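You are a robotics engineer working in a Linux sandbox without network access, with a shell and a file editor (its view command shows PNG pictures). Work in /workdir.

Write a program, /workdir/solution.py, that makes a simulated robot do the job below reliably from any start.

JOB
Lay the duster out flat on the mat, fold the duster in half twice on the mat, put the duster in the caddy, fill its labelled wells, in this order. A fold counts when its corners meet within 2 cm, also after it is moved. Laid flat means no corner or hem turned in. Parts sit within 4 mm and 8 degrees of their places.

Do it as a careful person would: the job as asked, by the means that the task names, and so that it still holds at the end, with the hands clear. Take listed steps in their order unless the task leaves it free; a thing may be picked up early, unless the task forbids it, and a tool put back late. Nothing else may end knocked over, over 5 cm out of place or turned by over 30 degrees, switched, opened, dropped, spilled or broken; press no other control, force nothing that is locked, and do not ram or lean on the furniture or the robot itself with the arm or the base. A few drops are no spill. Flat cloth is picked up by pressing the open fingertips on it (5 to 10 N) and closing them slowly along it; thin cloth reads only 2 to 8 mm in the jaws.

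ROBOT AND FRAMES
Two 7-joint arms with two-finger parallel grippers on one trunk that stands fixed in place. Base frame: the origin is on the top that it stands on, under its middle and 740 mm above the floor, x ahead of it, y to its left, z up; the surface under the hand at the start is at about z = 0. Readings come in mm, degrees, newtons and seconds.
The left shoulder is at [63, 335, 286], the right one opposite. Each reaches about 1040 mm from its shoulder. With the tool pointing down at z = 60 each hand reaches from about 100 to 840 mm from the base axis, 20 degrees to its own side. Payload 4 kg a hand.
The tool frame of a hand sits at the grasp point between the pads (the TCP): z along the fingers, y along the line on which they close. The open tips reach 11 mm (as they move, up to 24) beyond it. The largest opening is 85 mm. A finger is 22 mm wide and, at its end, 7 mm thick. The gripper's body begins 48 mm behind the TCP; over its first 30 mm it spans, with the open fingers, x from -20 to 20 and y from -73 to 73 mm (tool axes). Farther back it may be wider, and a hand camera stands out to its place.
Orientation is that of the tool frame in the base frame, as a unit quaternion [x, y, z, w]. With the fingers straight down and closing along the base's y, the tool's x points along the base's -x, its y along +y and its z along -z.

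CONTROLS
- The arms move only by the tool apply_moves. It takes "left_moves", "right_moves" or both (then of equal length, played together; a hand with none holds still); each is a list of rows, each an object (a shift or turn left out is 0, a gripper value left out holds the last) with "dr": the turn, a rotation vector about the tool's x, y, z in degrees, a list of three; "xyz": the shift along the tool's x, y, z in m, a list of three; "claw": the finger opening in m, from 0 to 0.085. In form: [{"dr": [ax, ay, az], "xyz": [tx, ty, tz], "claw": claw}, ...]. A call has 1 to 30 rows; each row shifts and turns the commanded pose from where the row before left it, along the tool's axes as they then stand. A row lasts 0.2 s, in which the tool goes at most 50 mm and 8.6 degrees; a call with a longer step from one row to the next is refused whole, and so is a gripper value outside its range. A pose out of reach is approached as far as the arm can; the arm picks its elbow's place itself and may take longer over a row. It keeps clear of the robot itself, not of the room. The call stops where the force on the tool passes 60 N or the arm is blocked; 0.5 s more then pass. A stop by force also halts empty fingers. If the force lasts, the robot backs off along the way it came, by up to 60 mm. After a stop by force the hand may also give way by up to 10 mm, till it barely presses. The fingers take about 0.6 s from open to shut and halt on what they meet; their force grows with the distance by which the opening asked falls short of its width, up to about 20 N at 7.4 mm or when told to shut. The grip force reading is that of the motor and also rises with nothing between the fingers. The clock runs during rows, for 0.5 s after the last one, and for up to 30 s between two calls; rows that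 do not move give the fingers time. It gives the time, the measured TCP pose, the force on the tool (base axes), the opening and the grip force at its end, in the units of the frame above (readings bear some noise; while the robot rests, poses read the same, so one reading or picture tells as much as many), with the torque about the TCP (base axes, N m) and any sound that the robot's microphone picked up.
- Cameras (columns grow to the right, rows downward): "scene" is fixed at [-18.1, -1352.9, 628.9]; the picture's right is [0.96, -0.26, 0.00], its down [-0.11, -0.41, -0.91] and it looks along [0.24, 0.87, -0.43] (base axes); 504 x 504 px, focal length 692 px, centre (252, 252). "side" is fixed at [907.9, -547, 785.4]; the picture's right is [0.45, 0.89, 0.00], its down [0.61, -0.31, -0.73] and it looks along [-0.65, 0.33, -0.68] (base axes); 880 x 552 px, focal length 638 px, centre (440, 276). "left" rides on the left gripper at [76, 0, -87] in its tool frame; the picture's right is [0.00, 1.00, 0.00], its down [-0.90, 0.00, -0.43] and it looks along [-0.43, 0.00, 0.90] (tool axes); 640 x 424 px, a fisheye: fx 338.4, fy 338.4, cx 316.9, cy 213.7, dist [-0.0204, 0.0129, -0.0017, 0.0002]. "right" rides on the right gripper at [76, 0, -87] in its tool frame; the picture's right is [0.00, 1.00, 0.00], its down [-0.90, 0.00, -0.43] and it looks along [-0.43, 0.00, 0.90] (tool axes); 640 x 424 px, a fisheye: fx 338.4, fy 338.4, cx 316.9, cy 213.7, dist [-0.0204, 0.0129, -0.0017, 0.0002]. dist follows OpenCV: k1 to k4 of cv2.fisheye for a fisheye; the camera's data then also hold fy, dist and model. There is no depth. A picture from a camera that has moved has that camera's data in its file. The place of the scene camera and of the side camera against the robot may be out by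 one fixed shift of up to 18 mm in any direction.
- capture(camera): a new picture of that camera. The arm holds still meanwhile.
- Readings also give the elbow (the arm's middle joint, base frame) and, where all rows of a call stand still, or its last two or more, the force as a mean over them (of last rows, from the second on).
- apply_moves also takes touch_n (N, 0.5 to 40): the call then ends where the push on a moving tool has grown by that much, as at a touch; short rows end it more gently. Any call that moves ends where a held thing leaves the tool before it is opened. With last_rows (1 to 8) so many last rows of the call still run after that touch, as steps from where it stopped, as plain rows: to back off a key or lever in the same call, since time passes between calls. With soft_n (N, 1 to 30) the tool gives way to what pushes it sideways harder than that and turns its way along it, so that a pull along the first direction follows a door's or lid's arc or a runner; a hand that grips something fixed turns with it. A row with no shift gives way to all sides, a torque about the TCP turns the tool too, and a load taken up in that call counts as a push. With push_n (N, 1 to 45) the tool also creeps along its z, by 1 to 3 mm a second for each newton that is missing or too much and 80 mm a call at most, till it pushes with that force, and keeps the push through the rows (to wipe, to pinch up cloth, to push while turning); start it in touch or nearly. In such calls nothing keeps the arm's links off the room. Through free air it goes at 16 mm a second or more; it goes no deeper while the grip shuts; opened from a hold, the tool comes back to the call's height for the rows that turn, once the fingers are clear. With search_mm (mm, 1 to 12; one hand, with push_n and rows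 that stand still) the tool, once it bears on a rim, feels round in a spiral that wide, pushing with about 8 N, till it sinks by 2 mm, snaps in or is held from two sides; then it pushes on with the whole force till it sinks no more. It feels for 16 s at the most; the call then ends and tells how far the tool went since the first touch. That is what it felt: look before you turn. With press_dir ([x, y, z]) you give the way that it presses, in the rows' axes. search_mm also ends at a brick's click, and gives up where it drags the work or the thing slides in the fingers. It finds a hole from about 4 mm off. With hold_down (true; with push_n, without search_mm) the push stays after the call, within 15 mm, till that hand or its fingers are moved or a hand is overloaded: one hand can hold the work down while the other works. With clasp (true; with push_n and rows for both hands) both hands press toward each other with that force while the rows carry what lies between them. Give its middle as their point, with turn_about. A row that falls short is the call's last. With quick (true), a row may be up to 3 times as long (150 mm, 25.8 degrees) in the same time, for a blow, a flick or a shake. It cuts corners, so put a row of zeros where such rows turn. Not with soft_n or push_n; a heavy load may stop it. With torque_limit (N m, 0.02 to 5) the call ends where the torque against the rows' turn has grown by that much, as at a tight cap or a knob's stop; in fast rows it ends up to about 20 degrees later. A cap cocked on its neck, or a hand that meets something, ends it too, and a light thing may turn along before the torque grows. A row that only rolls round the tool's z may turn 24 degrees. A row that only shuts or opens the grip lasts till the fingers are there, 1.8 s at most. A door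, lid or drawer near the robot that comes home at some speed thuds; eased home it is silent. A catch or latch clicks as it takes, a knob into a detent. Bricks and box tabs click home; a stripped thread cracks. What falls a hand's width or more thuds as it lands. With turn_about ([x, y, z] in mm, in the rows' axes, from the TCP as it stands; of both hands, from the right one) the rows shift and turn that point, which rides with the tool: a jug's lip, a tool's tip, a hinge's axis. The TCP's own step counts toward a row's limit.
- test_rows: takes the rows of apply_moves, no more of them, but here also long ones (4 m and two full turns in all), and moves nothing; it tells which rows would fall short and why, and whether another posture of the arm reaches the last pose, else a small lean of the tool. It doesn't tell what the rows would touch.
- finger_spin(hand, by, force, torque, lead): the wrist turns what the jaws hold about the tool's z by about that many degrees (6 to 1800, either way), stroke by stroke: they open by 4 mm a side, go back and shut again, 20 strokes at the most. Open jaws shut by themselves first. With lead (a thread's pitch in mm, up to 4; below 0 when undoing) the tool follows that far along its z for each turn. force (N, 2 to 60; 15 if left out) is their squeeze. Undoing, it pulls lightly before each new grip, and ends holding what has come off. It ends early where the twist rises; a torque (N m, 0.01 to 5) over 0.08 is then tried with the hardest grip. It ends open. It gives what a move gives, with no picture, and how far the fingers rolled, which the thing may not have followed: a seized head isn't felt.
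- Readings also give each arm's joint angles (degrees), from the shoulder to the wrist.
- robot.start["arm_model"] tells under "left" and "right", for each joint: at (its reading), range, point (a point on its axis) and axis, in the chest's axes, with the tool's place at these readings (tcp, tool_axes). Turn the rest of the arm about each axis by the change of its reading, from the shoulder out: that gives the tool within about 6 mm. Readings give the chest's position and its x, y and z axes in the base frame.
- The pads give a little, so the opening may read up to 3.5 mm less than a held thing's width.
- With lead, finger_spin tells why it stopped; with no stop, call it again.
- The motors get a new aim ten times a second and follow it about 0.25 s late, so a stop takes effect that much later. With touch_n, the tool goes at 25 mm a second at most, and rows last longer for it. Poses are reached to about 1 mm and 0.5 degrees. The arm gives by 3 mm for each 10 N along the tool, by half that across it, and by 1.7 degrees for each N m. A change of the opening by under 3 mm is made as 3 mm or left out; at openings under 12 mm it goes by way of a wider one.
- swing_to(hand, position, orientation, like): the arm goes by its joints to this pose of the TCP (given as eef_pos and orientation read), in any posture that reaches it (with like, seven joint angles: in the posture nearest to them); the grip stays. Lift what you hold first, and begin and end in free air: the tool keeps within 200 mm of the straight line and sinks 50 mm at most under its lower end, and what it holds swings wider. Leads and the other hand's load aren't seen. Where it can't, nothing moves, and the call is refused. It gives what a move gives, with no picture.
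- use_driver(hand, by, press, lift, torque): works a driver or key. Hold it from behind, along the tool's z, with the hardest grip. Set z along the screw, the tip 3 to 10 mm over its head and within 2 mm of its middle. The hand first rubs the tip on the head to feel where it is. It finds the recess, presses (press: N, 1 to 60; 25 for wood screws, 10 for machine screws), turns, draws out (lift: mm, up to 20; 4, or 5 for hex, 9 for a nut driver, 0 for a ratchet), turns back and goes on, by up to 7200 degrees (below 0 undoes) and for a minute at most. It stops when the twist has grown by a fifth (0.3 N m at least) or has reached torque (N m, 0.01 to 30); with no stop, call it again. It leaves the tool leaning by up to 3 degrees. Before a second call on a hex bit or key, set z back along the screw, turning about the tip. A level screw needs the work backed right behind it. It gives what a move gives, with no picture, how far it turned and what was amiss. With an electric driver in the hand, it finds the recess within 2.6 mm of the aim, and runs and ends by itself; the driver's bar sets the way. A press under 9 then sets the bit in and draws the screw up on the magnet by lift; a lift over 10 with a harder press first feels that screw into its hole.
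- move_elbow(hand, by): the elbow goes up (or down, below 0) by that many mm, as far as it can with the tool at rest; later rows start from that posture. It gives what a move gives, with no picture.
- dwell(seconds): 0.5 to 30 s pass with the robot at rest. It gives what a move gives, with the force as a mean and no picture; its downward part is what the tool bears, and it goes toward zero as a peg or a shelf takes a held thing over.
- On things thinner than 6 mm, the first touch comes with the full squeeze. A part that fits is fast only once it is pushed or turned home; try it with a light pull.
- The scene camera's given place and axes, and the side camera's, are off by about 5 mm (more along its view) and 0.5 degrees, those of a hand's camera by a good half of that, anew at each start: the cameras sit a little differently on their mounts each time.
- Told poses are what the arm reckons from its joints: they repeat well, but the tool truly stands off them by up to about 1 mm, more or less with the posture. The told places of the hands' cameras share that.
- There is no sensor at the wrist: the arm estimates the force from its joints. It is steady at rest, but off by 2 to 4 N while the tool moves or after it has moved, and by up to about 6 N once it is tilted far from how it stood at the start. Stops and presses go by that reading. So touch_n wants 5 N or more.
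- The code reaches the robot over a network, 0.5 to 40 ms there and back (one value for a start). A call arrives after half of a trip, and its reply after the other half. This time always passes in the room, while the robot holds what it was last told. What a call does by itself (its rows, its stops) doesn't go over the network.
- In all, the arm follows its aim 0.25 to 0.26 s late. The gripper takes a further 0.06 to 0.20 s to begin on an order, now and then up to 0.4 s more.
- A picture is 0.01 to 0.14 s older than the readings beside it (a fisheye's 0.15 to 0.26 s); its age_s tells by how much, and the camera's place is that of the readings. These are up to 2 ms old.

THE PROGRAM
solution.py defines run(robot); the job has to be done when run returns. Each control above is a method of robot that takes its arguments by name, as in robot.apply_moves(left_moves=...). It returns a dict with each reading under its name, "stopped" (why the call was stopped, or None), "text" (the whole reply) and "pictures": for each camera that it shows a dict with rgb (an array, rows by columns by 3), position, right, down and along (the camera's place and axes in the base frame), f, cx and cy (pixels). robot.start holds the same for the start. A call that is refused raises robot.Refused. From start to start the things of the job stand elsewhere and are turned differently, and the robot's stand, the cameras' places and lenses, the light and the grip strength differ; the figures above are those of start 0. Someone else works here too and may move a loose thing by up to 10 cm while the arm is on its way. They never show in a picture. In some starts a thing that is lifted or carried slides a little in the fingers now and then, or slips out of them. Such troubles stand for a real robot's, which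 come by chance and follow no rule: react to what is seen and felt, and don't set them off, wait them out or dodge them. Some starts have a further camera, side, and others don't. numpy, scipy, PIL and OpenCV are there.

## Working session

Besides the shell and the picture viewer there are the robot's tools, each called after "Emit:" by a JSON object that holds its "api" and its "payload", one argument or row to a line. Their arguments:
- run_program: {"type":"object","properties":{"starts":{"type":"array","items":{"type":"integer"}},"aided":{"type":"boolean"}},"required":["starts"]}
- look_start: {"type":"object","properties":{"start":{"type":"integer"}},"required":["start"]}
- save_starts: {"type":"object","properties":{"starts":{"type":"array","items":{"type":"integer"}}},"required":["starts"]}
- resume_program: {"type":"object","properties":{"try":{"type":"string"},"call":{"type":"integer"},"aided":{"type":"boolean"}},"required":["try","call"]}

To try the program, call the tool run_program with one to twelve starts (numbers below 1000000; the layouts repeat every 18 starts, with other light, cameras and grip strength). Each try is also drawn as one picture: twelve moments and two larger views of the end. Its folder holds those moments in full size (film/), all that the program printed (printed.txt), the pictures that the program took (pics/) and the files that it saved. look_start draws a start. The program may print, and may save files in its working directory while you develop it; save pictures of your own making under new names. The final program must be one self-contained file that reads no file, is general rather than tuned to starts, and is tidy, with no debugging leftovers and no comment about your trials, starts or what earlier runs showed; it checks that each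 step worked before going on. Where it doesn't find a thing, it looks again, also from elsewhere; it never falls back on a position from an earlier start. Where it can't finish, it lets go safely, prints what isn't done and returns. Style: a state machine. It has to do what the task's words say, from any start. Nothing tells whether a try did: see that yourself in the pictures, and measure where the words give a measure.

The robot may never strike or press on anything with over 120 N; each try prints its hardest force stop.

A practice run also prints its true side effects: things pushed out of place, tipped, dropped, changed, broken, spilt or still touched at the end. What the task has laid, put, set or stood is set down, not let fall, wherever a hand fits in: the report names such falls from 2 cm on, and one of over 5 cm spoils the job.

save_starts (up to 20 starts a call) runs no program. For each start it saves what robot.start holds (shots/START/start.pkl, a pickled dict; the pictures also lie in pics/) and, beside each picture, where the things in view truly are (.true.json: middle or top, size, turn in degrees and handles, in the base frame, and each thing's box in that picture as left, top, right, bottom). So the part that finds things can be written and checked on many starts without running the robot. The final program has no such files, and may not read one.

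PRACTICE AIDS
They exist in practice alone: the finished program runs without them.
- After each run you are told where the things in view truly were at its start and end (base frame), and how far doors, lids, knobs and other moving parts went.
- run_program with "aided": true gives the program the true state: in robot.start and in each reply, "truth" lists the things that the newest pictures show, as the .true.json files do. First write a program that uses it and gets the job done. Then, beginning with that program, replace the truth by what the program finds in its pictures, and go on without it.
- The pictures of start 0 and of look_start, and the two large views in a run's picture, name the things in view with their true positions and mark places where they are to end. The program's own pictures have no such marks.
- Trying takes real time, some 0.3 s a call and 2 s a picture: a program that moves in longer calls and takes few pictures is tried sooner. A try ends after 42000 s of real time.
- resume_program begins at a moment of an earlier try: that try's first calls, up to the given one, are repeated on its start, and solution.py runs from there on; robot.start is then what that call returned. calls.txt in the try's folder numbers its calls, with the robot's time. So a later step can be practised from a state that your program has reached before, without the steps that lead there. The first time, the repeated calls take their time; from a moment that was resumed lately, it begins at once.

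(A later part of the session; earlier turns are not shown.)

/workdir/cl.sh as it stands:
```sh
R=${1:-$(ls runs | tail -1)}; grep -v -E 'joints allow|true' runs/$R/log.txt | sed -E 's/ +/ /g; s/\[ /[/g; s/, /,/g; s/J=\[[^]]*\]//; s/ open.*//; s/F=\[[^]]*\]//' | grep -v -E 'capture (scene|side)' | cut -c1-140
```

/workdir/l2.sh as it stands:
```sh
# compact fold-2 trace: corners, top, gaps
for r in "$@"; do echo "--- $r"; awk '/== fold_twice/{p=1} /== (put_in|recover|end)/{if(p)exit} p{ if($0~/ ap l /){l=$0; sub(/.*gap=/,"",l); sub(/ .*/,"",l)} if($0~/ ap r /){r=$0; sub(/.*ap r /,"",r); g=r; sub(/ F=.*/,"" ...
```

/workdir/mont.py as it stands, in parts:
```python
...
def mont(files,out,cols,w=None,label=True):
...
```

```bash
cd /workdir && cat src/p2_view.py src/p3_items.py
```

```text
# ---------------------------------------------------------------- pictures

class View:
    """A picture of a hand camera, placed in the work frame.

    mount is how the camera truly sits: a shift (mm) and a turn (degrees) in its own axes.
    white is the colour of the lit table, by which the colours are divided.
    """

    def __init__(self, picture, frame, mount=np.zeros(6), white=np.ones(3)):
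        self.picture = picture
        told = Rotation.from_matrix(np.array([picture["right"], picture["down"], picture["along"]]).T)
        self.place = frame.from_base(picture["position"] + told.apply(mount[:3]))
        self.axes = (frame.turn.inv() * told * Rotation.from_rotvec(mount[3:], degrees=True)).as_matrix()
        self.focal = np.array([picture["f"], picture.get("fy", picture["f"])])
        self.centre = np.array([picture["cx"], picture["cy"]])
        self.white = np.asarray(white, np.float32)

    def rgb(self):
        return cv2.GaussianBlur(np.asarray(self.picture["rgb"], np.float32), (0, 0), 0.7) / self.white

    def _radius(self, angle):
        """How far from the centre, in focal lengths, a ray at this angle to the axis lands."""
        if self.picture.get("model") != "fisheye":
            return np.tan(np.minimum(angle, 1.4))
        return angle * np.polyval([*self.picture["dist"][::-1], 1.0], angle ** 2)

    def pixels(self, points):
        local = (np.asarray(points, float) - self.place) @ self.axes
        off = np.hypot(local[..., 0], local[..., 1]) + 1e-9
        scale = self._radius(np.arctan2(off, local[..., 2])) / off
        return self.centre + self.focal * local[..., :2] * scale[..., None]

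    def rays(self, pixels):
        flat = (np.asarray(pixels, float) - self.centre) / self.focal
        off = np.linalg.norm(flat, axis=-1, keepdims=True) + 1e-12
        table = np.linspace(0, 1.4, 1400)
        angle = np.interp(off, self._radius(table), table)
        return np.concatenate([flat / off * np.sin(angle), np.cos(angle)], -1) @ self.axes.T

    def hits(self, pixels, z):
        """Where the rays through pixels meet the level z."""
        rays = self.rays(pixels)
        return self.place + rays * ((z - self.place[2]) / np.minimum(rays[..., 2:], -1e-3))

    def sample(self, layer, points, outside):
        """What a layer of the picture holds where the points of a grid are seen."""
        pixels = self.pixels(points).astype(np.float32)
        return cv2.remap(layer, pixels, None, cv2.INTER_LINEAR, borderValue=(outside,) * 3)

    def colours(self, points):
        return self.sample(self.rgb, points, math.nan)

    def paints(self):
        """For each paint of the items, where the picture shows it."""
        red, green, blue = np.moveaxis(self.rgb, -1, 0)
        masks = {"red": (red > 1.7 * green) & (red > 1.5 * blue) & (red > 0.22),
                 "blue": (blue > 1.5 * green) & (blue > 1.9 * red) & (blue > 0.22),
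                 "green": (green > 1.3 * red + 0.02) & (green > 1.2 * blue),
                 "wood": (red > 1.12 * green) & (red < 1.65 * green) & (blue > 0.55 * green)
                 & (blue < 0.92 * green) & (red > 0.27),
                 "dark": (self.rgb.max(-1) < 0.37) & (green < 1.3 * red + 0.02)}
        return {paint: cv2.GaussianBlur(mask.astype(np.float32), (0, 0), 1.0) for paint, mask in masks.items()}

    def edges(self):
        """How clear an edge, from 0 to 1, runs across the picture at each pixel, and up and down it.

        A change of hue counts for more than one of brightness, which may be a shadow's.
        """
        tones = np.log(self.rgb + 0.1)
        tones = 1.8 * (tones - 0.67 * tones.mean(-1, keepdims=True))
        slopes = (ndimage.gaussian_filter(tones, (1, 1, 0), order=order) for order in ((1, 0, 0), (0, 1, 0)))
        return [np.tanh(np.linalg.norm(slope, axis=-1) / 0.16) for slope in slopes]

    def aim(self, z=0.0):
        return self.hits(self.centre, z)


class Plan:
    """A square of a view redrawn as seen from straight above: rows along u, columns along v."""

    def __init__(self, view, middle, reach, z, pitch=1.0):
        self.pitch, self.z = pitch, z
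        self.corner = np.array(middle[:2], float) - reach
        cells = np.arange(int(2 * reach / pitch))
        self.points = self.place(np.stack(np.meshgrid(cells, cells, indexing="ij"), -1))
        self.rgb = view.colours(self.points)
        self.seen = ~np.isnan(self.rgb[..., 0])
        self.rgb[~self.seen] = 0

    def place(self, cells):
        level = self.corner + np.asarray(cells, float) * self.pitch
        return np.concatenate([level, np.full((*level.shape[:-1], 1), self.z)], -1)

    def outlines(self, mask):
        """The outlines of the patches of a mask as (area, points), the largest first."""
        found = cv2.findContours(mask.astype(np.uint8), cv2.RETR_EXTERNAL, cv2.CHAIN_APPROX_NONE)[0]
        return sorted(((cv2.contourArea(c) * self.pitch ** 2, self.place(c[:, 0, ::-1])) for c in found),
                      key=lambda patch: -patch[0])


def tidy(mask, size=3):
    disc = cv2.getStructuringElement(cv2.MORPH_ELLIPSE, (size, size))
    return cv2.morphologyEx(mask.astype(np.uint8), cv2.MORPH_OPEN, disc) > 0


def is_mat(rgb):
    red, green, blue = np.moveaxis(rgb, -1, 0)
    return (green > 1.35 * red + 0.02) & (blue < 1.45 * green) & (green < 0.7)


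def is_cloth(rgb):
    red, green, blue = np.moveaxis(rgb, -1, 0)
    return (blue < 0.8 * green - 0.02) & (red > 1.02 * green) & (red > 0.13)


def fit_line(points, tolerance=2.0):
    """The level line that most of the points lie on: a point of it, its direction, their share."""
    points = np.asarray(points, float)[:, :2]
    picks = points[np.linspace(0, len(points) - 1, min(len(points), 24)).astype(int)]
    best = np.ones(len(points), bool)
    count = 0
    for a, b in itertools.combinations(picks, 2):
        if span(a, b) > 8:
            near = np.abs((points - a) @ along(heading_of(b - a) + 90)[:2]) < tolerance
            if near.sum() > count:
                best, count = near, near.sum()
    middle = points[best].mean(0)
    return at(middle, 0), at(np.linalg.svd(points[best] - middle, full_matrices=False)[2][0], 0), best.mean()


def crossing(one, other):
    (a, da, _), (b, db, _) = one, other
    return a + da * np.cross(b - a, db)[2] / np.cross(da, db)[2]


def fit_sides(outline, depth):
    """Lines along the four sides of a four-sided outline, those facing about -v, +u, +v and -u."""
    angle = wrap(cv2.minAreaRect(outline[:, :2].astype(np.float32))[2], 90)
    normals = np.array([along(angle + turn) for turn in (-90, 0, 90, 180)])
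    heights = outline @ normals.T
    depths = heights.max(0) - heights
    return [fit_line(outline[(depths.argmin(1) == side) & (depths[:, side] < depth)]) for side in range(4)]


def corners_of(sides):
    """The corners at (-u, -v), (+u, -v), (+u, +v) and (-u, +v)."""
    return np.array([crossing(sides[i - 1], sides[i]) for i in range(4)])


def find_mat(view):
    """The middle of the mat and the heading of an edge, or None."""
    plan = Plan(view, view.aim(), 600, MAT_TOP, 2.0)
    patches = [points for area, points in plan.outlines(tidy(is_mat(plan.rgb), 7)) if area > 20000]
    if not patches:
        return None
    sides = fit_sides(np.vstack(patches), 10)
    corners = corners_of(sides)
    edges = np.roll(corners, -1, 0) - corners
    lengths = np.linalg.norm(edges, axis=1)
    if lengths.min() < CLOTH or np.ptp(lengths) > 0.06 * lengths.max():
        return None
    first = heading_of(edges[0])
    return corners.mean(0), first + np.mean([wrap(heading_of(edge) - first, 90) for edge in edges])


# ---------------------------------------------------------------- the caddy

class Caddy:
    """Where the caddy stands: the middle of its tray and the heading of its row of wells."""

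    TRAY = 112.0                 # half the tray's inner width
    FLOOR, TOP = 4.0, 26.0
    ROW = 159.0                  # the wells' row lies this far to the left of the tray's middle
    WELLS = {"oil": (-85.8, 38.0), "polish": (-21.8, 55.0), "grease": (39.2, 32.0), "brush": (90.4, 29.0)}

    def __init__(self, middle, heading):
        self.middle, self.heading = at(middle, 0), heading

    def place(self, ahead, left, z=0.0):
        return self.middle + along(self.heading) * ahead + along(self.heading + 90) * left + UP * z

    def local(self, points):
        return (points - self.middle) @ np.array([along(self.heading), along(self.heading + 90), UP]).T

    def well(self, name):
        return self.place(self.WELLS[name][0], self.ROW, self.TOP)

    def distance(self, points):
        """The level distance of points from the caddy's outline, below 0 inside it."""
        over = np.abs(self.local(points)[..., :2] - [0, 39]) - [116, 155]
        return np.linalg.norm(np.maximum(over, 0), axis=-1) + np.minimum(over.max(-1), 0)

    @classmethod
    def through(cls, wells):
        """The caddy that has its wells, two at least, at the given places."""
        offsets = [cls.WELLS[name][0] for name in wells]
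        row, start = np.polyfit(offsets, np.array(list(wells.values())), 1)
        heading = heading_of(row)
        start += (row - along(heading)) * np.mean(offsets)
        return cls(start - along(heading + 90) * cls.ROW, heading)


def trace_disc(view, middle, diameter):
    """The middle of a level disc near a point that is darker than its surroundings, or None."""
    spokes = np.array([along(angle) for angle in np.arange(0, 360, 6.0)])
    terms = np.c_[spokes[:, :2], np.ones(len(spokes))]
    pixel = max(0.5, np.linalg.norm(view.place - middle) / view.focal[0])
    for width in (min(7.0, 0.3 * diameter), 2 + 1.5 * pixel):
        radii = diameter / 2 + np.arange(-width, width + 0.1, 0.2)
        grey = view.colours(middle + spokes[:, None] * radii[:, None]).min(-1)
        good = ~np.isnan(grey).any(1) & (grey[:, 0] < 0.65 * grey[:, -1])
        rise = ndimage.gaussian_filter1d(np.nan_to_num(grey), 3, axis=1, order=1, mode="nearest")
        peak = np.maximum(rise - 0.6 * rise.max(1, keepdims=True), 0) + 1e-12
        edge = peak @ radii / peak.sum(1)
        for tolerance in (3.0, 2 * pixel, 1.4 * pixel, pixel):
            if good.mean() < 0.55:
                return None
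            fit = np.linalg.lstsq(terms[good], edge[good], rcond=None)[0]
            good &= np.abs(terms @ fit - edge) < tolerance + span(fit, (0, 0)) ** 2 / diameter
        middle = middle + at(fit, 0)
    return middle if abs(2 * fit[2] - diameter) < 3 + 2 * pixel else None


def trace_wells(view, caddy):
    traced = {name: trace_disc(view, caddy.well(name), size) for name, (_, size) in Caddy.WELLS.items()}
    return {name: middle for name, middle in traced.items() if middle is not None}


def find_wells(view, least=3):
    """The middles of the open wells by name; empty where fewer than least are seen."""
    plan = Plan(view, view.aim(Caddy.TOP), 450, Caddy.TOP)
    grey = plan.rgb.mean(-1)
    around = cv2.morphologyEx(grey, cv2.MORPH_CLOSE, np.ones((65, 65), np.uint8))
    holes = []
    for share in (0.55, 0.4, 0.25):
        for area, points in plan.outlines(tidy(plan.seen & (grey < share * around), 9)):
            middle, radius = cv2.minEnclosingCircle(points[:, :2].astype(np.float32))
            if 11 < radius < 32 and area > 0.75 * math.pi * radius ** 2:
                if all(span(middle, other) > 8 for other, _ in holes):
                    holes.append((at(middle, Caddy.TOP), 2 * radius))
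    best = {}
    for pair in itertools.permutations(holes, 2):
        for names in itertools.combinations(Caddy.WELLS, 2):
            offsets, sizes = zip(*(Caddy.WELLS[name] for name in names))
            if (abs(span(pair[0][0], pair[1][0]) - (offsets[1] - offsets[0])) < 5
                    and all(abs(hole[1] - size) < 6 for hole, size in zip(pair, sizes))):
                traced = trace_wells(view, Caddy.through({n: hole[0] for n, hole in zip(names, pair)}))
                if len(traced) > len(best):
                    best = traced
    return best if len(best) >= least else {}


def calibrate(pictures, frame):
    """How the camera sits on its mount, from the wells seen from several sides, and the misfit in mm."""
    sightings = []
    for picture in pictures:
        view = View(picture, frame)
        wells = find_wells(view)
        if wells:
            sightings.append((picture, list(wells), view.pixels(list(wells.values()))))
            caddy = Caddy.through(wells)
    if len(sightings) < 3:
        return np.zeros(6), math.inf

    def misses(unknown):
        moved = Caddy(caddy.middle[:2] + unknown[6:8], caddy.heading + unknown[8])
        found = [View(picture, frame, unknown[:6]).hits(pixels, Caddy.TOP) - [moved.well(n) for n in names]
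                 for picture, names, pixels in sightings]
        return np.r_[np.vstack(found)[:, :2].ravel(), unknown[:6] * [0.15, 0.15, 0.1, 1, 1, 1]]

    best = optimize.least_squares(misses, np.zeros(9))
    return best.x[:6], math.sqrt(np.mean(best.fun[:-6] ** 2))


def table_colour(views, caddy):
    """The colour of the lit table behind the wells."""
    grid = np.array([[caddy.place(ahead, left) for ahead in range(-110, 111, 5)] for left in range(215, 300, 5)])
    colours = np.vstack([view.colours(grid).reshape(-1, 3) for view in views])
    colours = colours[~np.isnan(colours[:, 0])]
    light = colours.sum(1)
    low, high = np.percentile(light, [70, 90])
    return np.median(colours[(light >= low) & (light <= high)], 0)
# ---------------------------------------------------------------- the things for the wells

@dataclasses.dataclass(frozen=True)
class Item:
    """A round thing: its size, the height to grip it at and its painted bands."""

    width: float
    height: float
    grip: float
    bands: tuple        # (paint, from, to, radius, whether its upper face shows)
    rings: tuple        # (height, radius) of its ends and of the edges between its colours


ITEMS = {
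    "polish": Item(52, 46, 46, (("blue", 6, 46, 26, True),),
                   ((5.5, 25.5), (31, 25.5), (33, 26), (46, 26))),
    "grease": Item(30, 80, 54, (("green", 0, 28, 14, False), ("dark", 61, 80, 15, True)),
                   ((0.5, 14), (29, 14), (58, 14), (61, 15), (80, 15))),
    "brush": Item(26, 106, 66, (("wood", 0, 66, 13, False), ("dark", 79, 106, 12.5, True)),
                  ((0, 13), (66.5, 13), (79.5, 12.6), (104, 12.6))),
    "oil": Item(35, 108, 62, (("red", 29, 62, 17.5, False), ("red", 75, 89, 7, True)),
                ((0, 17.5), (29, 17.7), (62.5, 17.7), (75, 7), (89, 7))),
}


def unit(vectors):
    return vectors / (np.linalg.norm(vectors, axis=-1, keepdims=True) + 1e-9)


def ring(radius, angles, height):
    return [at(along(angle) * radius, height) for angle in angles]


def facing_frames(view, points, axes):
    """For each axis through a point, axes that run toward the camera, sideways and along it."""
    sight = view.place - points
    front = unit(sight - axes * (sight * axes).sum(-1, keepdims=True))
    return np.stack([front, np.cross(axes, front), axes], 1)


def painted(view, paint, feet, frames, marks):
    """For each pose, the share of the marks that are seen on a paint."""
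    return view.sample(view.paints[paint], feet[:, None] + np.array(marks) @ frames, 0.0).mean(1)


def band_contrast(view, band, feet, axes):
    """For each pose, how much more of a band's paint lies inside its outline than around it.

    Also gives the band's apparent size as a weight.
    """
    paint, start, end, radius, capped = band
    sight = view.place - (feet + axes * end)
    distance = np.linalg.norm(sight, axis=-1)
    facing = (sight * axes).sum(-1) / distance
    share = functools.partial(painted, view, paint, feet, facing_frames(view, feet + axes * end, axes))
    heights = np.linspace(start + 3, end - 2, 4)
    weight = (end - start) * 2 * radius * np.sqrt(1 - np.minimum(facing ** 2, 1))
    total = weight * (share([m for z in heights for m in ring(radius, (-55, -20, 20, 55), z)])
                      - share([m for z in heights for m in ring(radius + 3.5, (-90, 90), z)]))
    if capped:
        face = math.pi * radius ** 2 * np.maximum(facing, 0)
        total += face * (share(ring(radius - 3, range(0, 360, 45), end))
                         - share(ring(radius + 3.5, range(90, 271, 30), end)))
        weight = weight + face
    return total / distance, weight / distance


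def likeness(views, item, feet, axes):
    """How well, up to 1, the views show an item with its foot and axis at each of these poses."""
    def overall(shares):
        return (shares.mean(0) + shares.min(0)) / 2

    found = np.array([[band_contrast(view, band, feet, axes) for view in views] for band in item.bands])
    totals, weights = found[:, :, 0], found[:, :, 1]
    return (overall(totals.sum(1) / (weights.sum(1) + 0.1)) + overall(totals / (weights + 0.1)).max(0)) / 2


def distinctness(views, item, feet, axes):
    """For each pose, how clearly, up to 1, the colour changes across the item's flanks and rings."""
    flanks = [(z, radius) for (low, radius), (high, upper) in zip(item.rings, item.rings[1:])
              if abs(upper - radius) < 2 for z in np.arange(low + 3, high - 1, 8)]
    pairs = ([[mark for z, radius in flanks for mark in ring(radius + off, (-90, 90), z)] for off in (-3, 3)],
             [[mark for z, radius in item.rings for mark in ring(radius, (-40, 0, 40), z + off)] for off in (-4, 4)])
    found = []
    for view, pair in itertools.product(views, pairs):
        frames = facing_frames(view, feet + axes * item.height / 2, axes)
        one, other = (np.log(view.colours(feet[:, None] + np.array(marks) @ frames) + 0.1) for marks in pair)
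        found.append(np.nan_to_num(np.tanh(np.linalg.norm(one - other, axis=-1) / 0.6)).mean(1))
    return np.mean(found, 0)


def level_grid(middle, reach, pitch):
    steps = np.arange(-reach, reach + pitch / 2, pitch)
    return np.stack(np.meshgrid(steps, steps, [0.0]), -1).reshape(-1, 3) + middle


def find_standing(views, item, middle, reach, ground):
    """The likeliest foot and axis of an upright item, and its likeness; ground gives the height at places."""
    for reach, pitch in ((reach, 4.0), (5.0, 0.5)):
        feet = level_grid(middle, reach, pitch)
        feet[:, 2] = ground(feet)
        scores = np.concatenate([likeness(views, item, some, np.tile(UP, (len(some), 1)))
                                 for some in np.array_split(feet, len(feet) // 8000 + 1)])
        near = (scores > scores.max() - 0.03) & (np.linalg.norm(feet - feet[scores.argmax()], axis=1) < 6)
        middle = feet[near].mean(0)
    return middle, UP, scores.max()


def find_lying(views, item, middle, reach, ground):
    """The same for an item that lies on its side."""
    paint, start, end, radius, _ = item.bands[0]
    steps = np.arange(-reach, reach + 1, 4.0)
    cells = np.stack([*np.meshgrid(steps, steps), np.zeros((len(steps),) * 2)], -1) + middle
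    cells[..., 2] = ground(cells) + item.width / 2
    seen = np.mean([view.sample(view.paints[paint], cells, 0.0) for view in views], 0)
    blobs = ndimage.gaussian_filter(seen, radius / 8) - ndimage.gaussian_filter(seen, radius / 2)
    centres = cells.reshape(-1, 3)[np.argsort(-blobs, axis=None)[:250]]
    headings = np.arange(0, 360, 12.0)
    for _ in range(2):
        axes = np.repeat([along(heading) for heading in headings], len(centres), 0)
        feet = np.tile(centres, (len(headings), 1)) - axes * (start + end) / 2
        scores = likeness(views, item, feet, axes) + distinctness(views, item, feet, axes)
        scores -= 0.15 * (ground(feet) != ground(feet + axes * item.height))
        near = (scores > scores.max() - 0.02) & (axes @ axes[scores.argmax()] > 0.95)
        near &= np.linalg.norm(feet - feet[scores.argmax()], axis=1) < 12
        foot, axis = feet[near].mean(0), unit(axes[near].mean(0))
        centres = level_grid(foot + axis * (start + end) / 2, 7, 1.0)
        headings = heading_of(axis) + np.arange(-12, 13, 2.0)
    return foot, axis, likeness(views, item, foot[None], axis[None])[0]


def find_item(views, item, middle, reach, ground):
    """An item's foot and axis, its likeness, and by how much standing or lying leads over the other."""
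    poses = [find(views, item, middle, reach, ground) for find in (find_standing, find_lying)]
    standing, lying = (score + distinctness(views, item, foot[None], axis[None])[0] for foot, axis, score in poses)
    lead = standing - lying + (0.35 if item.height < item.width else 0.03)
    return *poses[int(lead < 0)], abs(lead)


def edge_match(view, item, feet, axes, blur):
    """For each pose of an item that runs up and down in the picture, how well edges lie on its outline."""
    level, upright = (cv2.GaussianBlur(edges, (0, 0), blur) for edges in view.edges)
    frames = facing_frames(view, feet, axes)

    def found(edges, marks):
        return view.sample(edges, feet[:, None] + np.array(marks) @ frames, 0.0).mean(1)

    distance = np.median(np.linalg.norm(np.cross(view.place - feet, axes), axis=-1))
    flank = math.degrees(math.acos(min(0.9, item.width / 2 / distance)))
    sides = [mark for (low, radius), (high, upper) in zip(item.rings, item.rings[1:]) if abs(upper - radius) < 2
             for z in np.arange(low + 2, high - 1, 4) for mark in ring(radius, (-flank, flank), z)]
    total = 2 * found(upright, sides)
    for height, radius in item.rings:
        total += found(level, ring(radius, range(-48, 49, 8), height))
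    for sign, (height, radius) in ((-1, item.rings[0]), (1, item.rings[-1])):
        faced = sign * ((view.place - feet - axes * height) * axes).sum(-1) > 0
        total += faced * found(level, ring(radius, range(132, 229, 8), height))
    paint, start, end, radius, _ = item.bands[0]
    within, beyond = (found(view.paints[paint], [mark for z in heights for mark in ring(radius, (-25, 25), z)])
                      for heights in (np.linspace(start + 3, end - 3, 6), [start - 7, start - 14]))
    aslant = np.linalg.norm(np.cross(unit(view.place - feet - axes * item.grip), axes), axis=-1)
    return (total / (len(item.rings) + 3) + 0.15 * within - 0.3 * beyond) * np.minimum(aslant / 0.2, 1)


def find_held(view, item, pose, hold):
    """How an item sits between the fingers now, given how it sat: its foot and axis in the tool frame."""
    place, rot = pose
    foot, axis = hold
    pivot = foot - axis * (foot @ axis)
    ways = np.array([np.cross([0, 1, 0], axis), -axis])
    best = np.array([0.0, 9.0, 0.0])
    for pitch, counts, blur in ((1.5, (8, 12, 14), 2.2), (0.4, (8, 14, 8), 0.6)):
        ranges = [np.arange(-count, count + 1) * pitch * scale for count, scale in zip(counts, (1, 1, 1.4))]
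        changes = np.stack(np.meshgrid(*ranges), -1).reshape(-1, 3) + best
        turns = Rotation.from_euler("y", changes[:, 2:], degrees=True)
        feet, axes = pivot + turns.apply(foot - pivot) + changes[:, :2] @ ways, turns.apply(axis)
        scores = edge_match(view, item, place + rot.apply(feet), rot.apply(axes), blur)
        scores -= (feet * -axes).sum(-1) > item.height + 18
        chosen = np.argmax(scores - np.abs(changes) @ [0.006, 0.001, 0.002] + 0.015 * np.minimum(changes[:, 1], 0))
        best = changes[chosen]
    return feet[chosen], axes[chosen]


# ---------------------------------------------------------------- room for the hand

def box_points(middle, half):
    axes = [np.linspace(-size, size, int(size / 5) + 2) for size in half]
    grid = np.stack(np.meshgrid(*axes), -1).reshape(-1, 3)
    return grid[np.isclose(np.abs(grid), half).any(1)] + middle


@functools.cache
def hand_points(gap):
    """Points on the outside of a hand, in its tool frame."""
    wrist = [at(along(angle) * 44, z) for angle in range(0, 360, 20) for z in range(-330, -90, 15)]
    fingers = [box_points([0, side * (gap / 2 + 5), -8], [11, 5, 31]) for side in (-1, 1)]
    return np.vstack([*fingers, wrist, box_points([0, 0, -42], [15, 40 + gap / 3, 10]),
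                      box_points([0, 0, -76], [20, 64 + gap / 9, 26]), box_points([81, 0, -97], [25, 21, 20]),
                      box_points([58, 0, -128], [22, 8, 22]), box_points([56, 0, -195], [18, 47, 20])])


def item_points(item, foot, axis):
    """Points on the outside of an item."""
    turn = Rotation.align_vectors([axis], [UP])[0]
    return foot + turn.apply([mark for z in np.linspace(0, item.height, 6)
                              for mark in ring(item.width / 2, range(0, 360, 30), z)])


def room(points, posts, caddy, heap):
    """The least distance of points from upright posts (foot, radius, height), the caddy and the wall.

    heap is how high the duster rises in the caddy's tray.
    """
    def outside(level, above):
        return np.where((level > 0) & (above > 0), np.hypot(level, above), np.maximum(level, above)).min()

    heights = points[:, 2]
    gaps = [outside(np.linalg.norm((points - foot)[:, :2], axis=1) - radius, heights - height)
            for foot, radius, height in posts]
    in_tray = np.abs(caddy.local(points)[:, :2]).max(1) - Caddy.TRAY
    rim = np.maximum(caddy.distance(points), -in_tray)
    return min(*gaps, outside(rim, heights - Caddy.TOP), outside(in_tray, heights - heap),
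               WALL - points[:, 1].max())
```

```bash
cd /workdir && ls runs | tail -30 | tr '\n' ' '; sh l2.sh 121_start11 122_start9 2>/dev/null | cut -c1-200; ls runs/122*/ | head -30
```

```text
098_start1 099_start10 099_start11 099_start3 099_start4 099_start8 099_start9 100_start11 101_start11 102_start11 103_start9 104_start11 105_start11 106_start11 107_start11 108_start9 109_start11 110_start9 111_start11 112_start11 113_start11 114_start9 115_start11 116_start11 117_start11 118_start9 119_start11 120_start9 121_start11 122_start9 --- 121_start11
 [[-104,46,6],[256,44,2],[262,54,1],[-96,54,3]] D 366/366 top 17.0 L48.3 R48.3 [247.9 66.2 29.2]
 [[-104,46,6],[223,47,7],[223,56,3],[-96,54,3]] D 327/327 top 20.0 L4.8 R6.1 [223.9 66.7 27.2]
 [[6,30,6],[198,52,112],[198,61,108],[13,40,3]] D 194/220 top 125.0 L4.5 R4.5 [193.5 70.1 133.4]
 cloth_tip [7.8 32.8 5. ]
 cloth_tip [2.9 210.6 5. ]
 [[4,32,6],[42,37,24],[43,46,19],[11,40,3]] D 42/44 top 39.0 L4.5 R4.5 [38.4 55.5 44.6]
 [[4,32,7],[37,47,39],[40,54,29],[11,40,3]] D 43/48 top 39.0 L44.5 R44.5 [38.8 54.1 43.6]
 [[4,32,7],[33,49,39],[37,57,32],[11,40,3]] D 41/48 top 39.0 L44.5 R44.5 [42.1 55.6 36.9]
 [[4,32,6],[10,38,23],[14,49,23],[11,40,3]] D 21/27 top 32.0 L44.5 R44.5 [11.5 55.4 34.6]
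 [[4,32,5],[3,37,16],[5,49,16],[11,40,3]] D 17/20 top 25.0 L44.5 R44.5 [-5.8 55.6 35.5]
PAT
 [[-5,32,4],[-6,37,12],[-4,49,10],[2,40,3]] D 17/18 top 23.0 L47.4 R46.1 [-5.9 56.3 26.9]
 [[-4,31,5],[-4,37,17],[-1,48,18],[2,40,3]] D 17/22 top 23.0 L44.5 R44.5 [-6.4 55.7 94.7]
 cloth [[-5,32],[181,37],[162,225],[-18,216]] sides [186.3 189.5 180.1 184. ] area 0.254 blunt [14.2 12. 15.6 13.5]
--- 122_start9
 [[-101,45,5],[260,45,2],[268,53,1],[-93,53,3]] D 369/369 top 17.0 L48.4 R48.4 [251.9 72.3 29. ]
 [[-101,45,5],[235,51,4],[235,59,1],[-93,53,3]] D 336/336 top 27.0 L1.6 R8.0 [234.4 73.8 27.1]
 [[-2,19,4],[196,49,110],[195,58,107],[2,30,3]] D 201/227 top 129.0 L1.6 R6.0 [190.8 69.9 134.1]
 cloth_tip [2.2 20.9 5. ]
 cloth_tip [-11.1 197.3 5. ]
 [[-3,20,4],[38,24,21],[38,34,18],[1,30,3]] D 43/46 top 40.0 L1.6 R6.0 [32.2 45.5 44.4]
 [[-2,19,4],[27,21,30],[34,31,24],[1,30,3]] D 38/43 top 37.0 L44.4 R44.0 [32.2 45.5 44.4]
 [[-3,20,4],[24,21,28],[31,31,24],[1,30,3]] D 36/41 top 34.0 L44.4 R44.0 [37.3 45. 36.3]
 [[-1,15,5],[20,16,27],[28,28,24],[1,25,3]] D 31/36 top 35.0 L44.4 R44.0 [5.7 44.5 35. ]
 [[-1,13,5],[3,13,16],[5,25,14],[2,25,3]] D 13/18 top 53.0 L44.4 R44.0 [-11. 45.1 35. ]
PAT
 [[-1,13,4],[-1,12,7],[4,24,5],[2,25,3]] D 13/14 top 46.0 L46.0 R44.4 [-10.5 44.3 29.6]
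 [[0,11,5],[4,11,16],[8,23,17],[2,23,3]] D 14/19 top 51.0 L44.4 R44.0 [-10.7 44.6 95.1]
 [[0,11,5],[4,11,16],[8,23,17],[2,23,3]] D 14/19 top 51.0 L85.2 R85.2 [103.7 81.2 198.2]
 cloth [[1,6],[182,45],[130,225],[-31,186]] sides [185.1 186.7 165.7 182.9] area 0.249 blunt [13.9 16.6 14.4 13. ]
calls.txt
film
film.png
log.txt
pics
printed.txt
solution.py
state_107_fold_twice.pkl
state_120_put_in.pkl
```

```bash
cd /workdir && ls runs/121_start11/pics runs/121_start11/film; cat mont.py; cat runs/121_start11/printed.txt | head
```

```text
runs/121_start11/film:
00_190s.png
01_190s.png
02_203s.png
03_203s.png
04_203s.png
05_203s.png
06_215s.png
07_215s.png
08_215s.png
09_215s.png
10_219s.png
11_219s.png

runs/121_start11/pics:
131_right.json
131_right.png
141_right.json
141_right.png
import sys,cv2,numpy as np
def mont(files,out,cols,w=None,label=True):
    ims=[cv2.imread(f) if isinstance(f,str) else f for f in files]
    if w: ims=[cv2.resize(i,(w,int(i.shape[0]*w/i.shape[1])),interpolation=cv2.INTER_AREA) for i in ims]
    H=max(i.shape[0] for i in ims);W=max(i.shape[1] for i in ims)
    rows=(len(ims)+cols-1)//cols
    M=np.zeros((rows*H,cols*W,3),np.uint8)
    for k,i in enumerate(ims):
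        r,c=divmod(k,cols); M[r*H:r*H+i.shape[0],c*W:c*W+i.shape[1]]=i
        if label and isinstance(files[k],str): cv2.putText(M,files[k][-34:],(c*W+3,r*H+14),0,0.45,(0,255,255),1)
    cv2.imwrite(out,M)
if __name__=='__main__':
    mont(sys.argv[4:],sys.argv[1],int(sys.argv[2]),int(sys.argv[3]))
The job is done.
```

View /workdir/runs/121_start11/film.png

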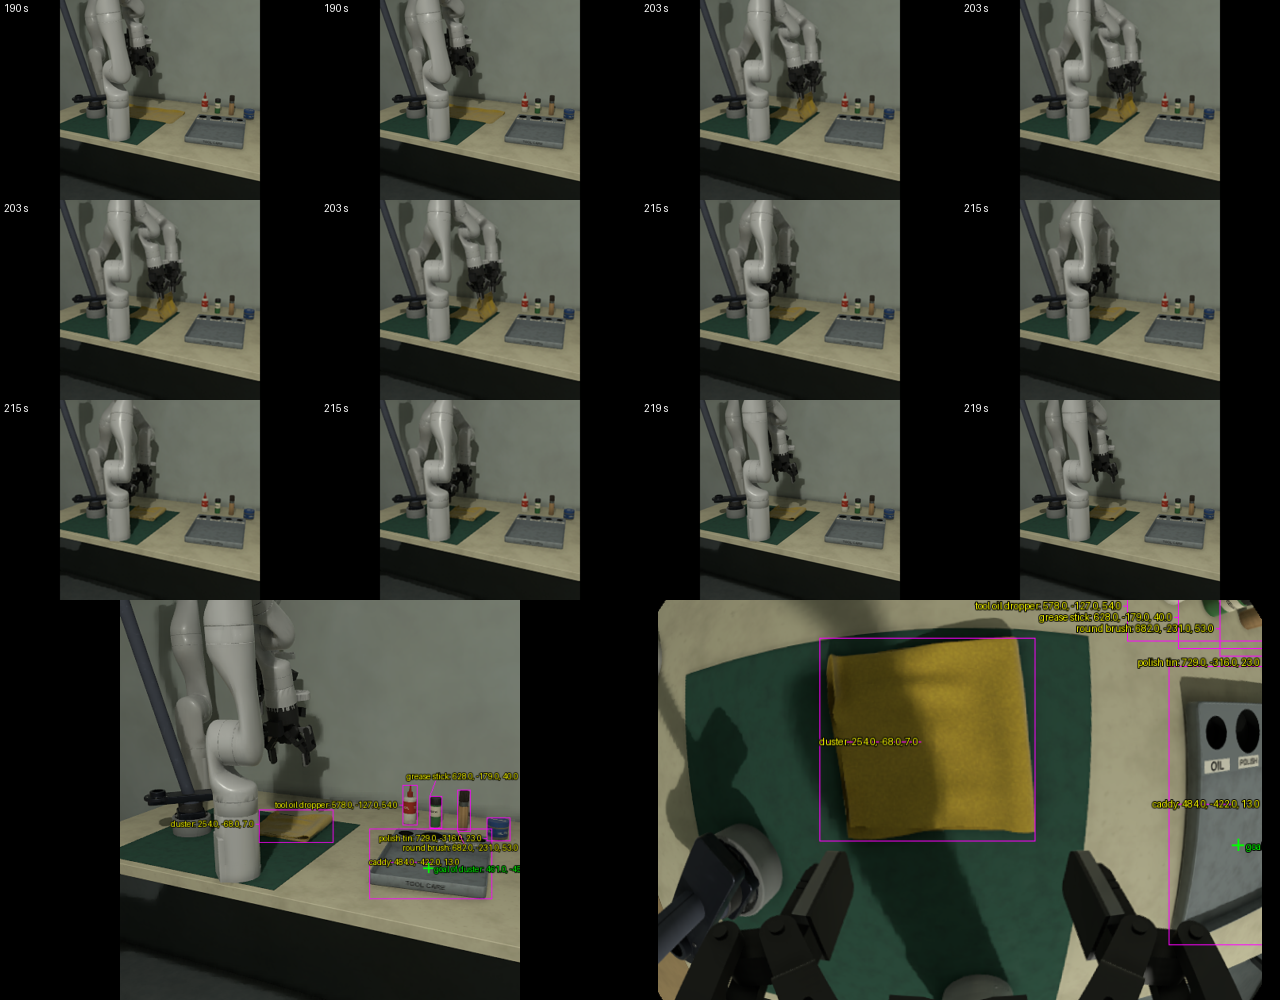

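```bash
cd /workdir && for r in 099_start11 099_start9 099_start3 099_start8 099_start10; do echo "--- $r"; awk '/== fold_once/{p=1} /== (fold_twice|recover|end)/{if(p)exit} p{ if($0~/ ap l /){l=$0; sub(/.*ap l /,"",l); gl=l; sub(/ F=.*/,"",l); sub(/.*gap=/,"",gl); sub(/ .*/,"",gl)} if($0~/ ap r /){r=$0; sub(/.*ap r /,"",r); g=r; sub(/ F=.*/,"",r); sub(/.*gap=/,"",g); sub(/ .*/,"",g)} if($0~/own \[\[/&&$0!~/capture/){o=$0; sub(/.*own /,"",o); sub(/ D .*/,"",o); print " " o " L" gl " " l " R" g " " r} if($0~/^!!|cloth \[/)print }' runs/$r/log.txt | sed -E 's/, /,/g; s/ +/ /g; s/\[ /[/g'; done | cut -c1-150; ls runs/099_start11/*.pkl runs/099_start9/*.pkl | xargs -n1 basename | tr '\n' ' '
```

```text
--- 099_start11
 [[-104,-117,4],[257,-112,1],[257,209,1],[-102,202,3]] L2.6 [-68.3 44.5 27.6] R1.9 [226.3 47.4 27.3]
 [[-98,41,30],[262,37,29],[267,53,31],[-88,48,32]] L2.6 [-61.1 46.2 216.2] R1.9 [236. 44.4 217.1]
 [[-104,46,6],[256,44,2],[262,54,1],[-97,54,3]] L2.6 [-66. 207.7 36.8] R1.9 [229.5 206.6 36.9]
 [[-104,46,6],[256,44,2],[262,54,1],[-96,54,3]] L36.5 [-66.2 207.7 36.9] R35.8 [229.7 206.9 37. ]
 cloth [[-101,45],[258,44],[274,225],[-94,224]] sides [359. 182.1 368.4 179. ] area 0.494 blunt [14.1 24. 12.7 13.4]
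--- 099_start9
 [[-101,-118,3],[260,-115,1],[263,205,1],[-96,199,5]] L2.0 [-67.7 41.9 27.3] R2.0 [230.4 45.5 27.2]
 [[-96,42,31],[262,32,30],[272,48,31],[-87,53,34]] L2.0 [-59.9 43.8 217. ] R2.0 [237.1 43.5 217.5]
 [[-102,45,5],[260,46,2],[268,53,1],[-93,53,3]] L2.0 [-65.8 207.7 35.9] R2.0 [230.8 208.3 36.2]
 [[-101,45,5],[260,45,2],[268,53,1],[-93,53,3]] L36.0 [-65.8 207.7 36.1] R36.0 [230.9 208.2 36.4]
 cloth [[-100,44],[262,48],[273,225],[-93,223]] sides [362.4 177.4 366.4 178.7] area 0.495 blunt [14.1 26.9 14.1 14.1]
--- 099_start3
 [[-105,-110,3],[257,-118,1],[264,209,1],[-96,202,15]] L2.4 [-69.7 47.8 27.5] R1.9 [230.8 45.5 27.5]
 [[-95,40,32],[264,36,30],[269,53,30],[-88,58,38]] L2.4 [-61.5 47.7 216.9] R1.9 [237.6 46.8 218.4]
 [[-102,44,4],[260,42,2],[266,49,1],[-95,52,3]] L2.4 [-67.7 205.3 36. ] R1.9 [231.6 205.8 35. ]
 [[-101,45,5],[260,42,2],[266,49,1],[-95,52,3]] L36.5 [-66.9 205.8 36.1] R35.9 [231.6 205.8 35.2]
 cloth [[-100,45],[260,42],[272,223],[-92,221]] sides [359.5 181.7 364.8 177. ] area 0.493 blunt [15.6 24. 14.1 14.1]
--- 099_start8
 [[-99,-117,3],[260,-116,1],[258,210,1],[-101,203,7]] L2.6 [-69.4 44.8 27.7] R1.9 [226.5 46.7 27.2]
 [[-96,41,32],[262,36,31],[268,52,31],[-86,51,32]] L2.6 [-60.9 45. 217.6] R1.9 [232.9 44.4 219. ]
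 [[-101,47,4],[258,45,2],[262,51,1],[-97,56,3]] L2.6 [-67. 208.7 37.4] R1.9 [227.1 208.2 36.2]
 [[-101,47,4],[258,45,2],[262,51,1],[-97,56,3]] L36.5 [-67.1 208.7 37.4] R35.8 [227.3 208.2 36.1]
 cloth [[-98,47],[259,44],[270,223],[-94,225]] sides [356.1 179.3 363.1 177.1] area 0.49 blunt [15.6 22.6 14.9 14.1]
--- 099_start10
 [[-96,-116,3],[265,-112,1],[265,207,1],[-95,202,6]] L2.3 [-63.5 42.7 27.7] R2.1 [234.3 46.6 27.4]
 [[-95,46,31],[260,37,29],[271,54,30],[-86,50,32]] L2.3 [-57.8 44.1 216.5] R2.1 [237.2 45.1 217.9]
 [[-100,46,4],[261,47,2],[268,56,1],[-93,53,3]] L2.3 [-65.7 207.4 36.2] R2.1 [231.6 209.2 36.5]
 [[-100,46,4],[262,47,2],[268,56,1],[-93,52,3]] L36.4 [-64.7 207.5 36.3] R35.9 [231.6 209.2 36.7]
 cloth [[-99,45],[259,46],[271,226],[-95,222]] sides [358. 180.5 366. 176.6] area 0.492 blunt [14.1 24. 12.7 14.1]
state_000_survey.pkl state_012_park.pkl state_025_park.pkl state_040_park.pkl state_053_park.pkl state_066_spread.pkl state_080_smooth.pkl state_090_fold_once.pkl state_100_fold_twice.pkl state_118_put_in.pkl state_130_fill.pkl state_146_fill.pkl state_162_fill.pkl state_178_fill.pkl state_194_check.pkl state_000_survey.pkl state_020_park.pkl state_033_park.pkl state_046_park.pkl state_059_park.pkl state_072_spread.pkl state_087_smooth.pkl state_097_fold_once.pkl state_107_fold_twice.pkl state_125_put_in.pkl state_137_fill.pkl state_153_fill.pkl state_169_fill.pkl state_185_fill.pkl state_201_check.pkl 
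```

```bash
cd /workdir && ls runs/122_start9/pics runs/120_start9/pics; python - <<'E'
import cv2,glob
from mont import mont
fs=sorted(glob.glob('runs/122_start9/pics/*right.png'))+sorted(glob.glob('runs/121_start11/pics/*right.png'))
mont(fs,'a.png',2,640)
E
```

```text
runs/120_start9/pics:
140_right.json
140_right.png
150_right.json
150_right.png

runs/122_start9/pics:
140_right.json
140_right.png
150_right.json
150_right.png
```

View /workdir/a.png

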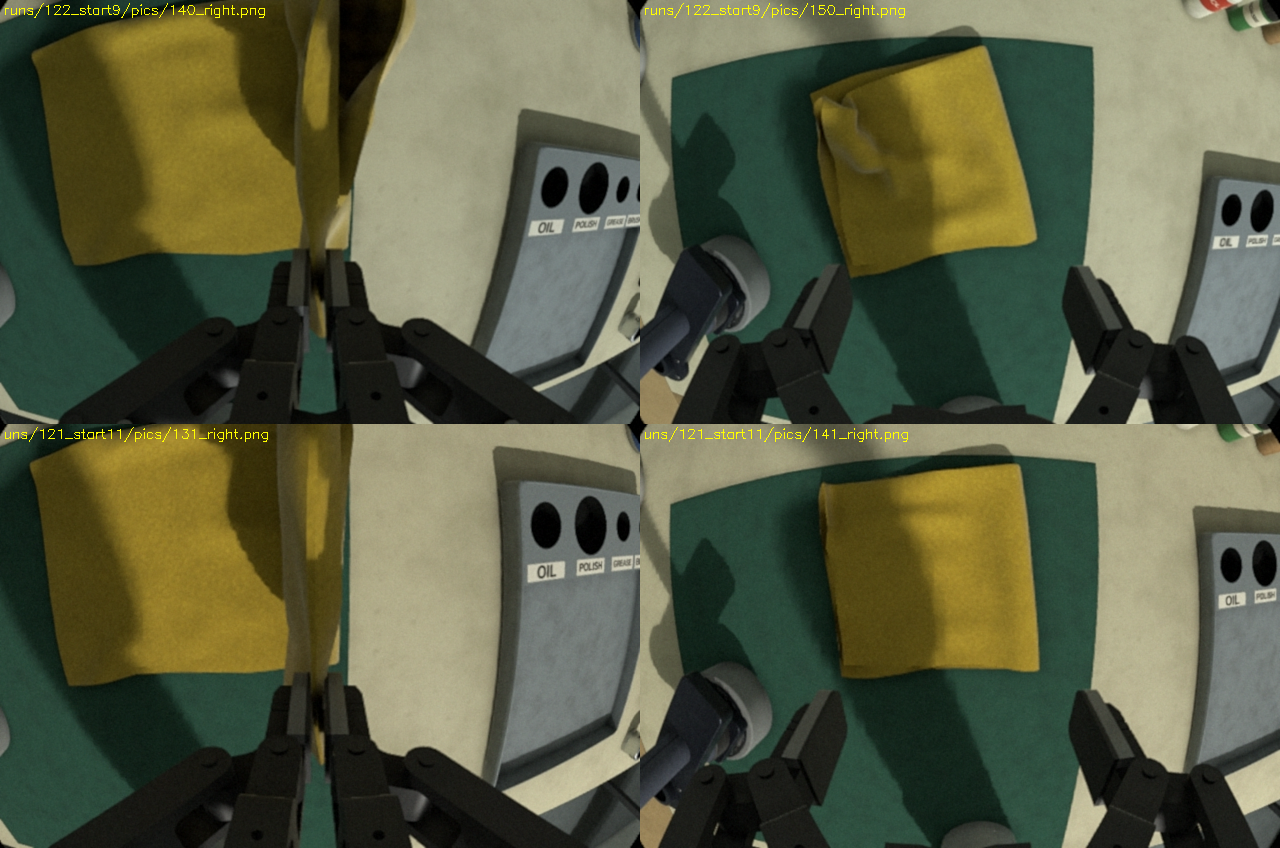

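```bash
cd /workdir && sh cl.sh 094_start1 099_start4 | head -70
```

```text
== survey after call 0 rt=0 cpu=1
#1 capture right own [[367,-189,12],[569,-195,5],[578,-34,5],[356,14,5]] D 298/298
#2 t=4.6 ap l [-41.4 279.4 330.7]  gap=85.1  
#2 t=4.6 ap r [470.3 73.5 149.2]  gap=85.1  
 own [[367,-189,12],[569,-195,5],[578,-34,5],[356,14,5]] D 298/298
#3 capture right own [[367,-189,12],[569,-195,5],[578,-34,5],[356,14,5]] D 298/298
#4 t=7.9 ap l [-41.1 279.4 329.3]  gap=85.1  
#4 t=7.9 ap r [470. 74. 300.5]  gap=85.1  
#5 capture right own [[367,-189,12],[569,-195,5],[578,-34,5],[356,14,5]] D 298/298
#6 t=10.6 ap l [-42.3 279.2 330.5]  gap=85.1  
#6 t=10.6 ap r [469.9 73.4 150.1]  gap=85.1  
#7 capture right own [[367,-189,12],[569,-195,5],[578,-34,5],[356,14,5]] D 298/298
 calibrate (array([0.3,-0.6,-4.8,-0.2,-0. ,0.5]),0.13273579669070215)
#8 t=14.4 ap r [116.9 -34.2 367. ]  gap=85.1  
#9 capture right own [[367,-189,12],[569,-195,5],[578,-34,5],[356,14,5]] D 298/298
 find_mat (array([106.8,-102.8,0. ]),np.float64(-45.259096784765))
#10 t=17.4 ap r [382. -19.7 263.8]  gap=85.1  
#11 capture right own [[367,-189,12],[569,-195,5],[578,-34,5],[356,14,5]] D 298/298
 standing 52 [347.2 179.5 0. ] 0 0.68
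 lying 52 [371.9 166.2 26. ] 151 0.71
 standing 30 [295.9 -128.7 0. ] 0 0.44
 lying 30 [327.2 -104.2 15. ] -143 0.29
 standing 26 [278.9 -46.1 0. ] 0 0.78
 lying 26 [506.7 -98.8 61. ] 146 0.21
 standing 35 [273.8 41.7 0. ] 0 0.54
 lying 35 [310.5 31.8 17.5] 167 0.28
== park after call 11 rt=26 cpu=5
#12 t=22.5 ap r [370.9 220.1 156.5]  gap=85.1  
#13 capture right own [[367,-189,12],[569,-195,5],[578,-34,5],[356,14,5]] D 298/298
 standing 52 [346.4 178.9 0. ] 0 0.7
#14 t=23.5 ap r [345.1 174.4 155.9]  gap=72.6  
#15 t=28.4 ap r [343.5 175.2 44.8]  gap=71.8  
#16 t=29.1 ap r [345.1 174.9 46.1]  gap=71.8  
#17 t=30.7 ap r [345. 176.1 46.2]  gap=52.1  
#18 capture right own [[367,-189,12],[569,-195,5],[578,-34,5],[356,14,5]] D 298/298
 held 52 [-0.4 0. 46.2] was [-0.8 0. 46.2] tilt -0.6
#19 t=34.2 ap r [560.7 250.4 70.2]  gap=0.0  stopped in row 12 (right hand): the held thing left the tool; the commanded pose is now the mea
!! TROUBLE a move was stopped: stopped in row 12 (right hand): the held thing left the tool; the commanded pose is now the measured one
#21 capture right own [[367,-189,12],[569,-195,5],[578,-34,5],[356,14,5]] D 298/298
== recover after call 21 rt=42 cpu=6
#22 t=35.6 ap r [560.5 250.2 70.3]  gap=20.1  
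#23 t=36.7 ap r [559.5 250. 183.9]  gap=20.1  
#24 t=40.4 ap r [377.6 218.9 281. ]  gap=85.1  
#25 capture right own [[367,-189,12],[569,-195,5],[578,-34,5],[356,14,5]] D 298/298
#26 t=44.9 ap r [217.6 2. 368.1]  gap=85.1  
#27 capture right own [[367,-189,12],[569,-195,5],[578,-34,5],[356,14,5]] D 298/298
#28 t=48.0 ap r [381.3 -18.6 263.5]  gap=85.1  
#29 capture right own [[367,-189,12],[569,-195,5],[578,-34,5],[356,14,5]] D 298/298
 standing 52 [538.6 256.3 0. ] 0 0.56
 lying 52 [517.8 239.3 26. ] 39 0.63
 standing 30 [296.3 -129.3 0. ] 0 0.45
 lying 30 [331.2 -105.8 15. ] -145 0.3
 standing 26 [278.9 -46.2 0. ] 0 0.62
 lying 26 [436.9 22.4 61. ] -123 0.15
 standing 35 [273.8 41.7 0. ] 0 0.52
 lying 35 [317.4 31.9 17.5] 168 0.3
== park after call 29 rt=57 cpu=8
#30 t=52.7 ap r [297.7 80.6 154.8]  gap=85.1  
#31 capture right own [[367,-189,12],[569,-195,5],[578,-34,5],[356,14,5]] D 298/298
 standing 35 [274.2 40.9 0. ] 0 0.48
#32 t=53.7 ap r [271.4 37.1 155.1]  gap=55.1  
#33 t=57.9 ap r [272.3 37.1 61.9]  gap=55.1  
#34 t=58.6 ap r [272.2 38. 62. ]  gap=55.1  
#35 t=59.9 ap r [272.2 38.1 61.9]  gap=35.7  
#36 capture right own [[367,-189,12],[569,-195,5],[578,-34,5],[356,14,5]] D 298/298
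 held 35 [-0.4 0. 63. ] was [-0.4 -0. 61.9] tilt 0.0
#37 t=64.5 ap r [469.3 309.2 80.3]  gap=35.7  
#38 capture right own [[367,-189,12],[569,-195,5],[578,-34,5],[356,14,5]] D 298/298
 held 35 [-0.7 0. 63.4] was [-0.4 -0. 61.9] tilt 0.0
#39 t=66.1 ap r [469.2 310.7 61.8]  gap=35.7  
```

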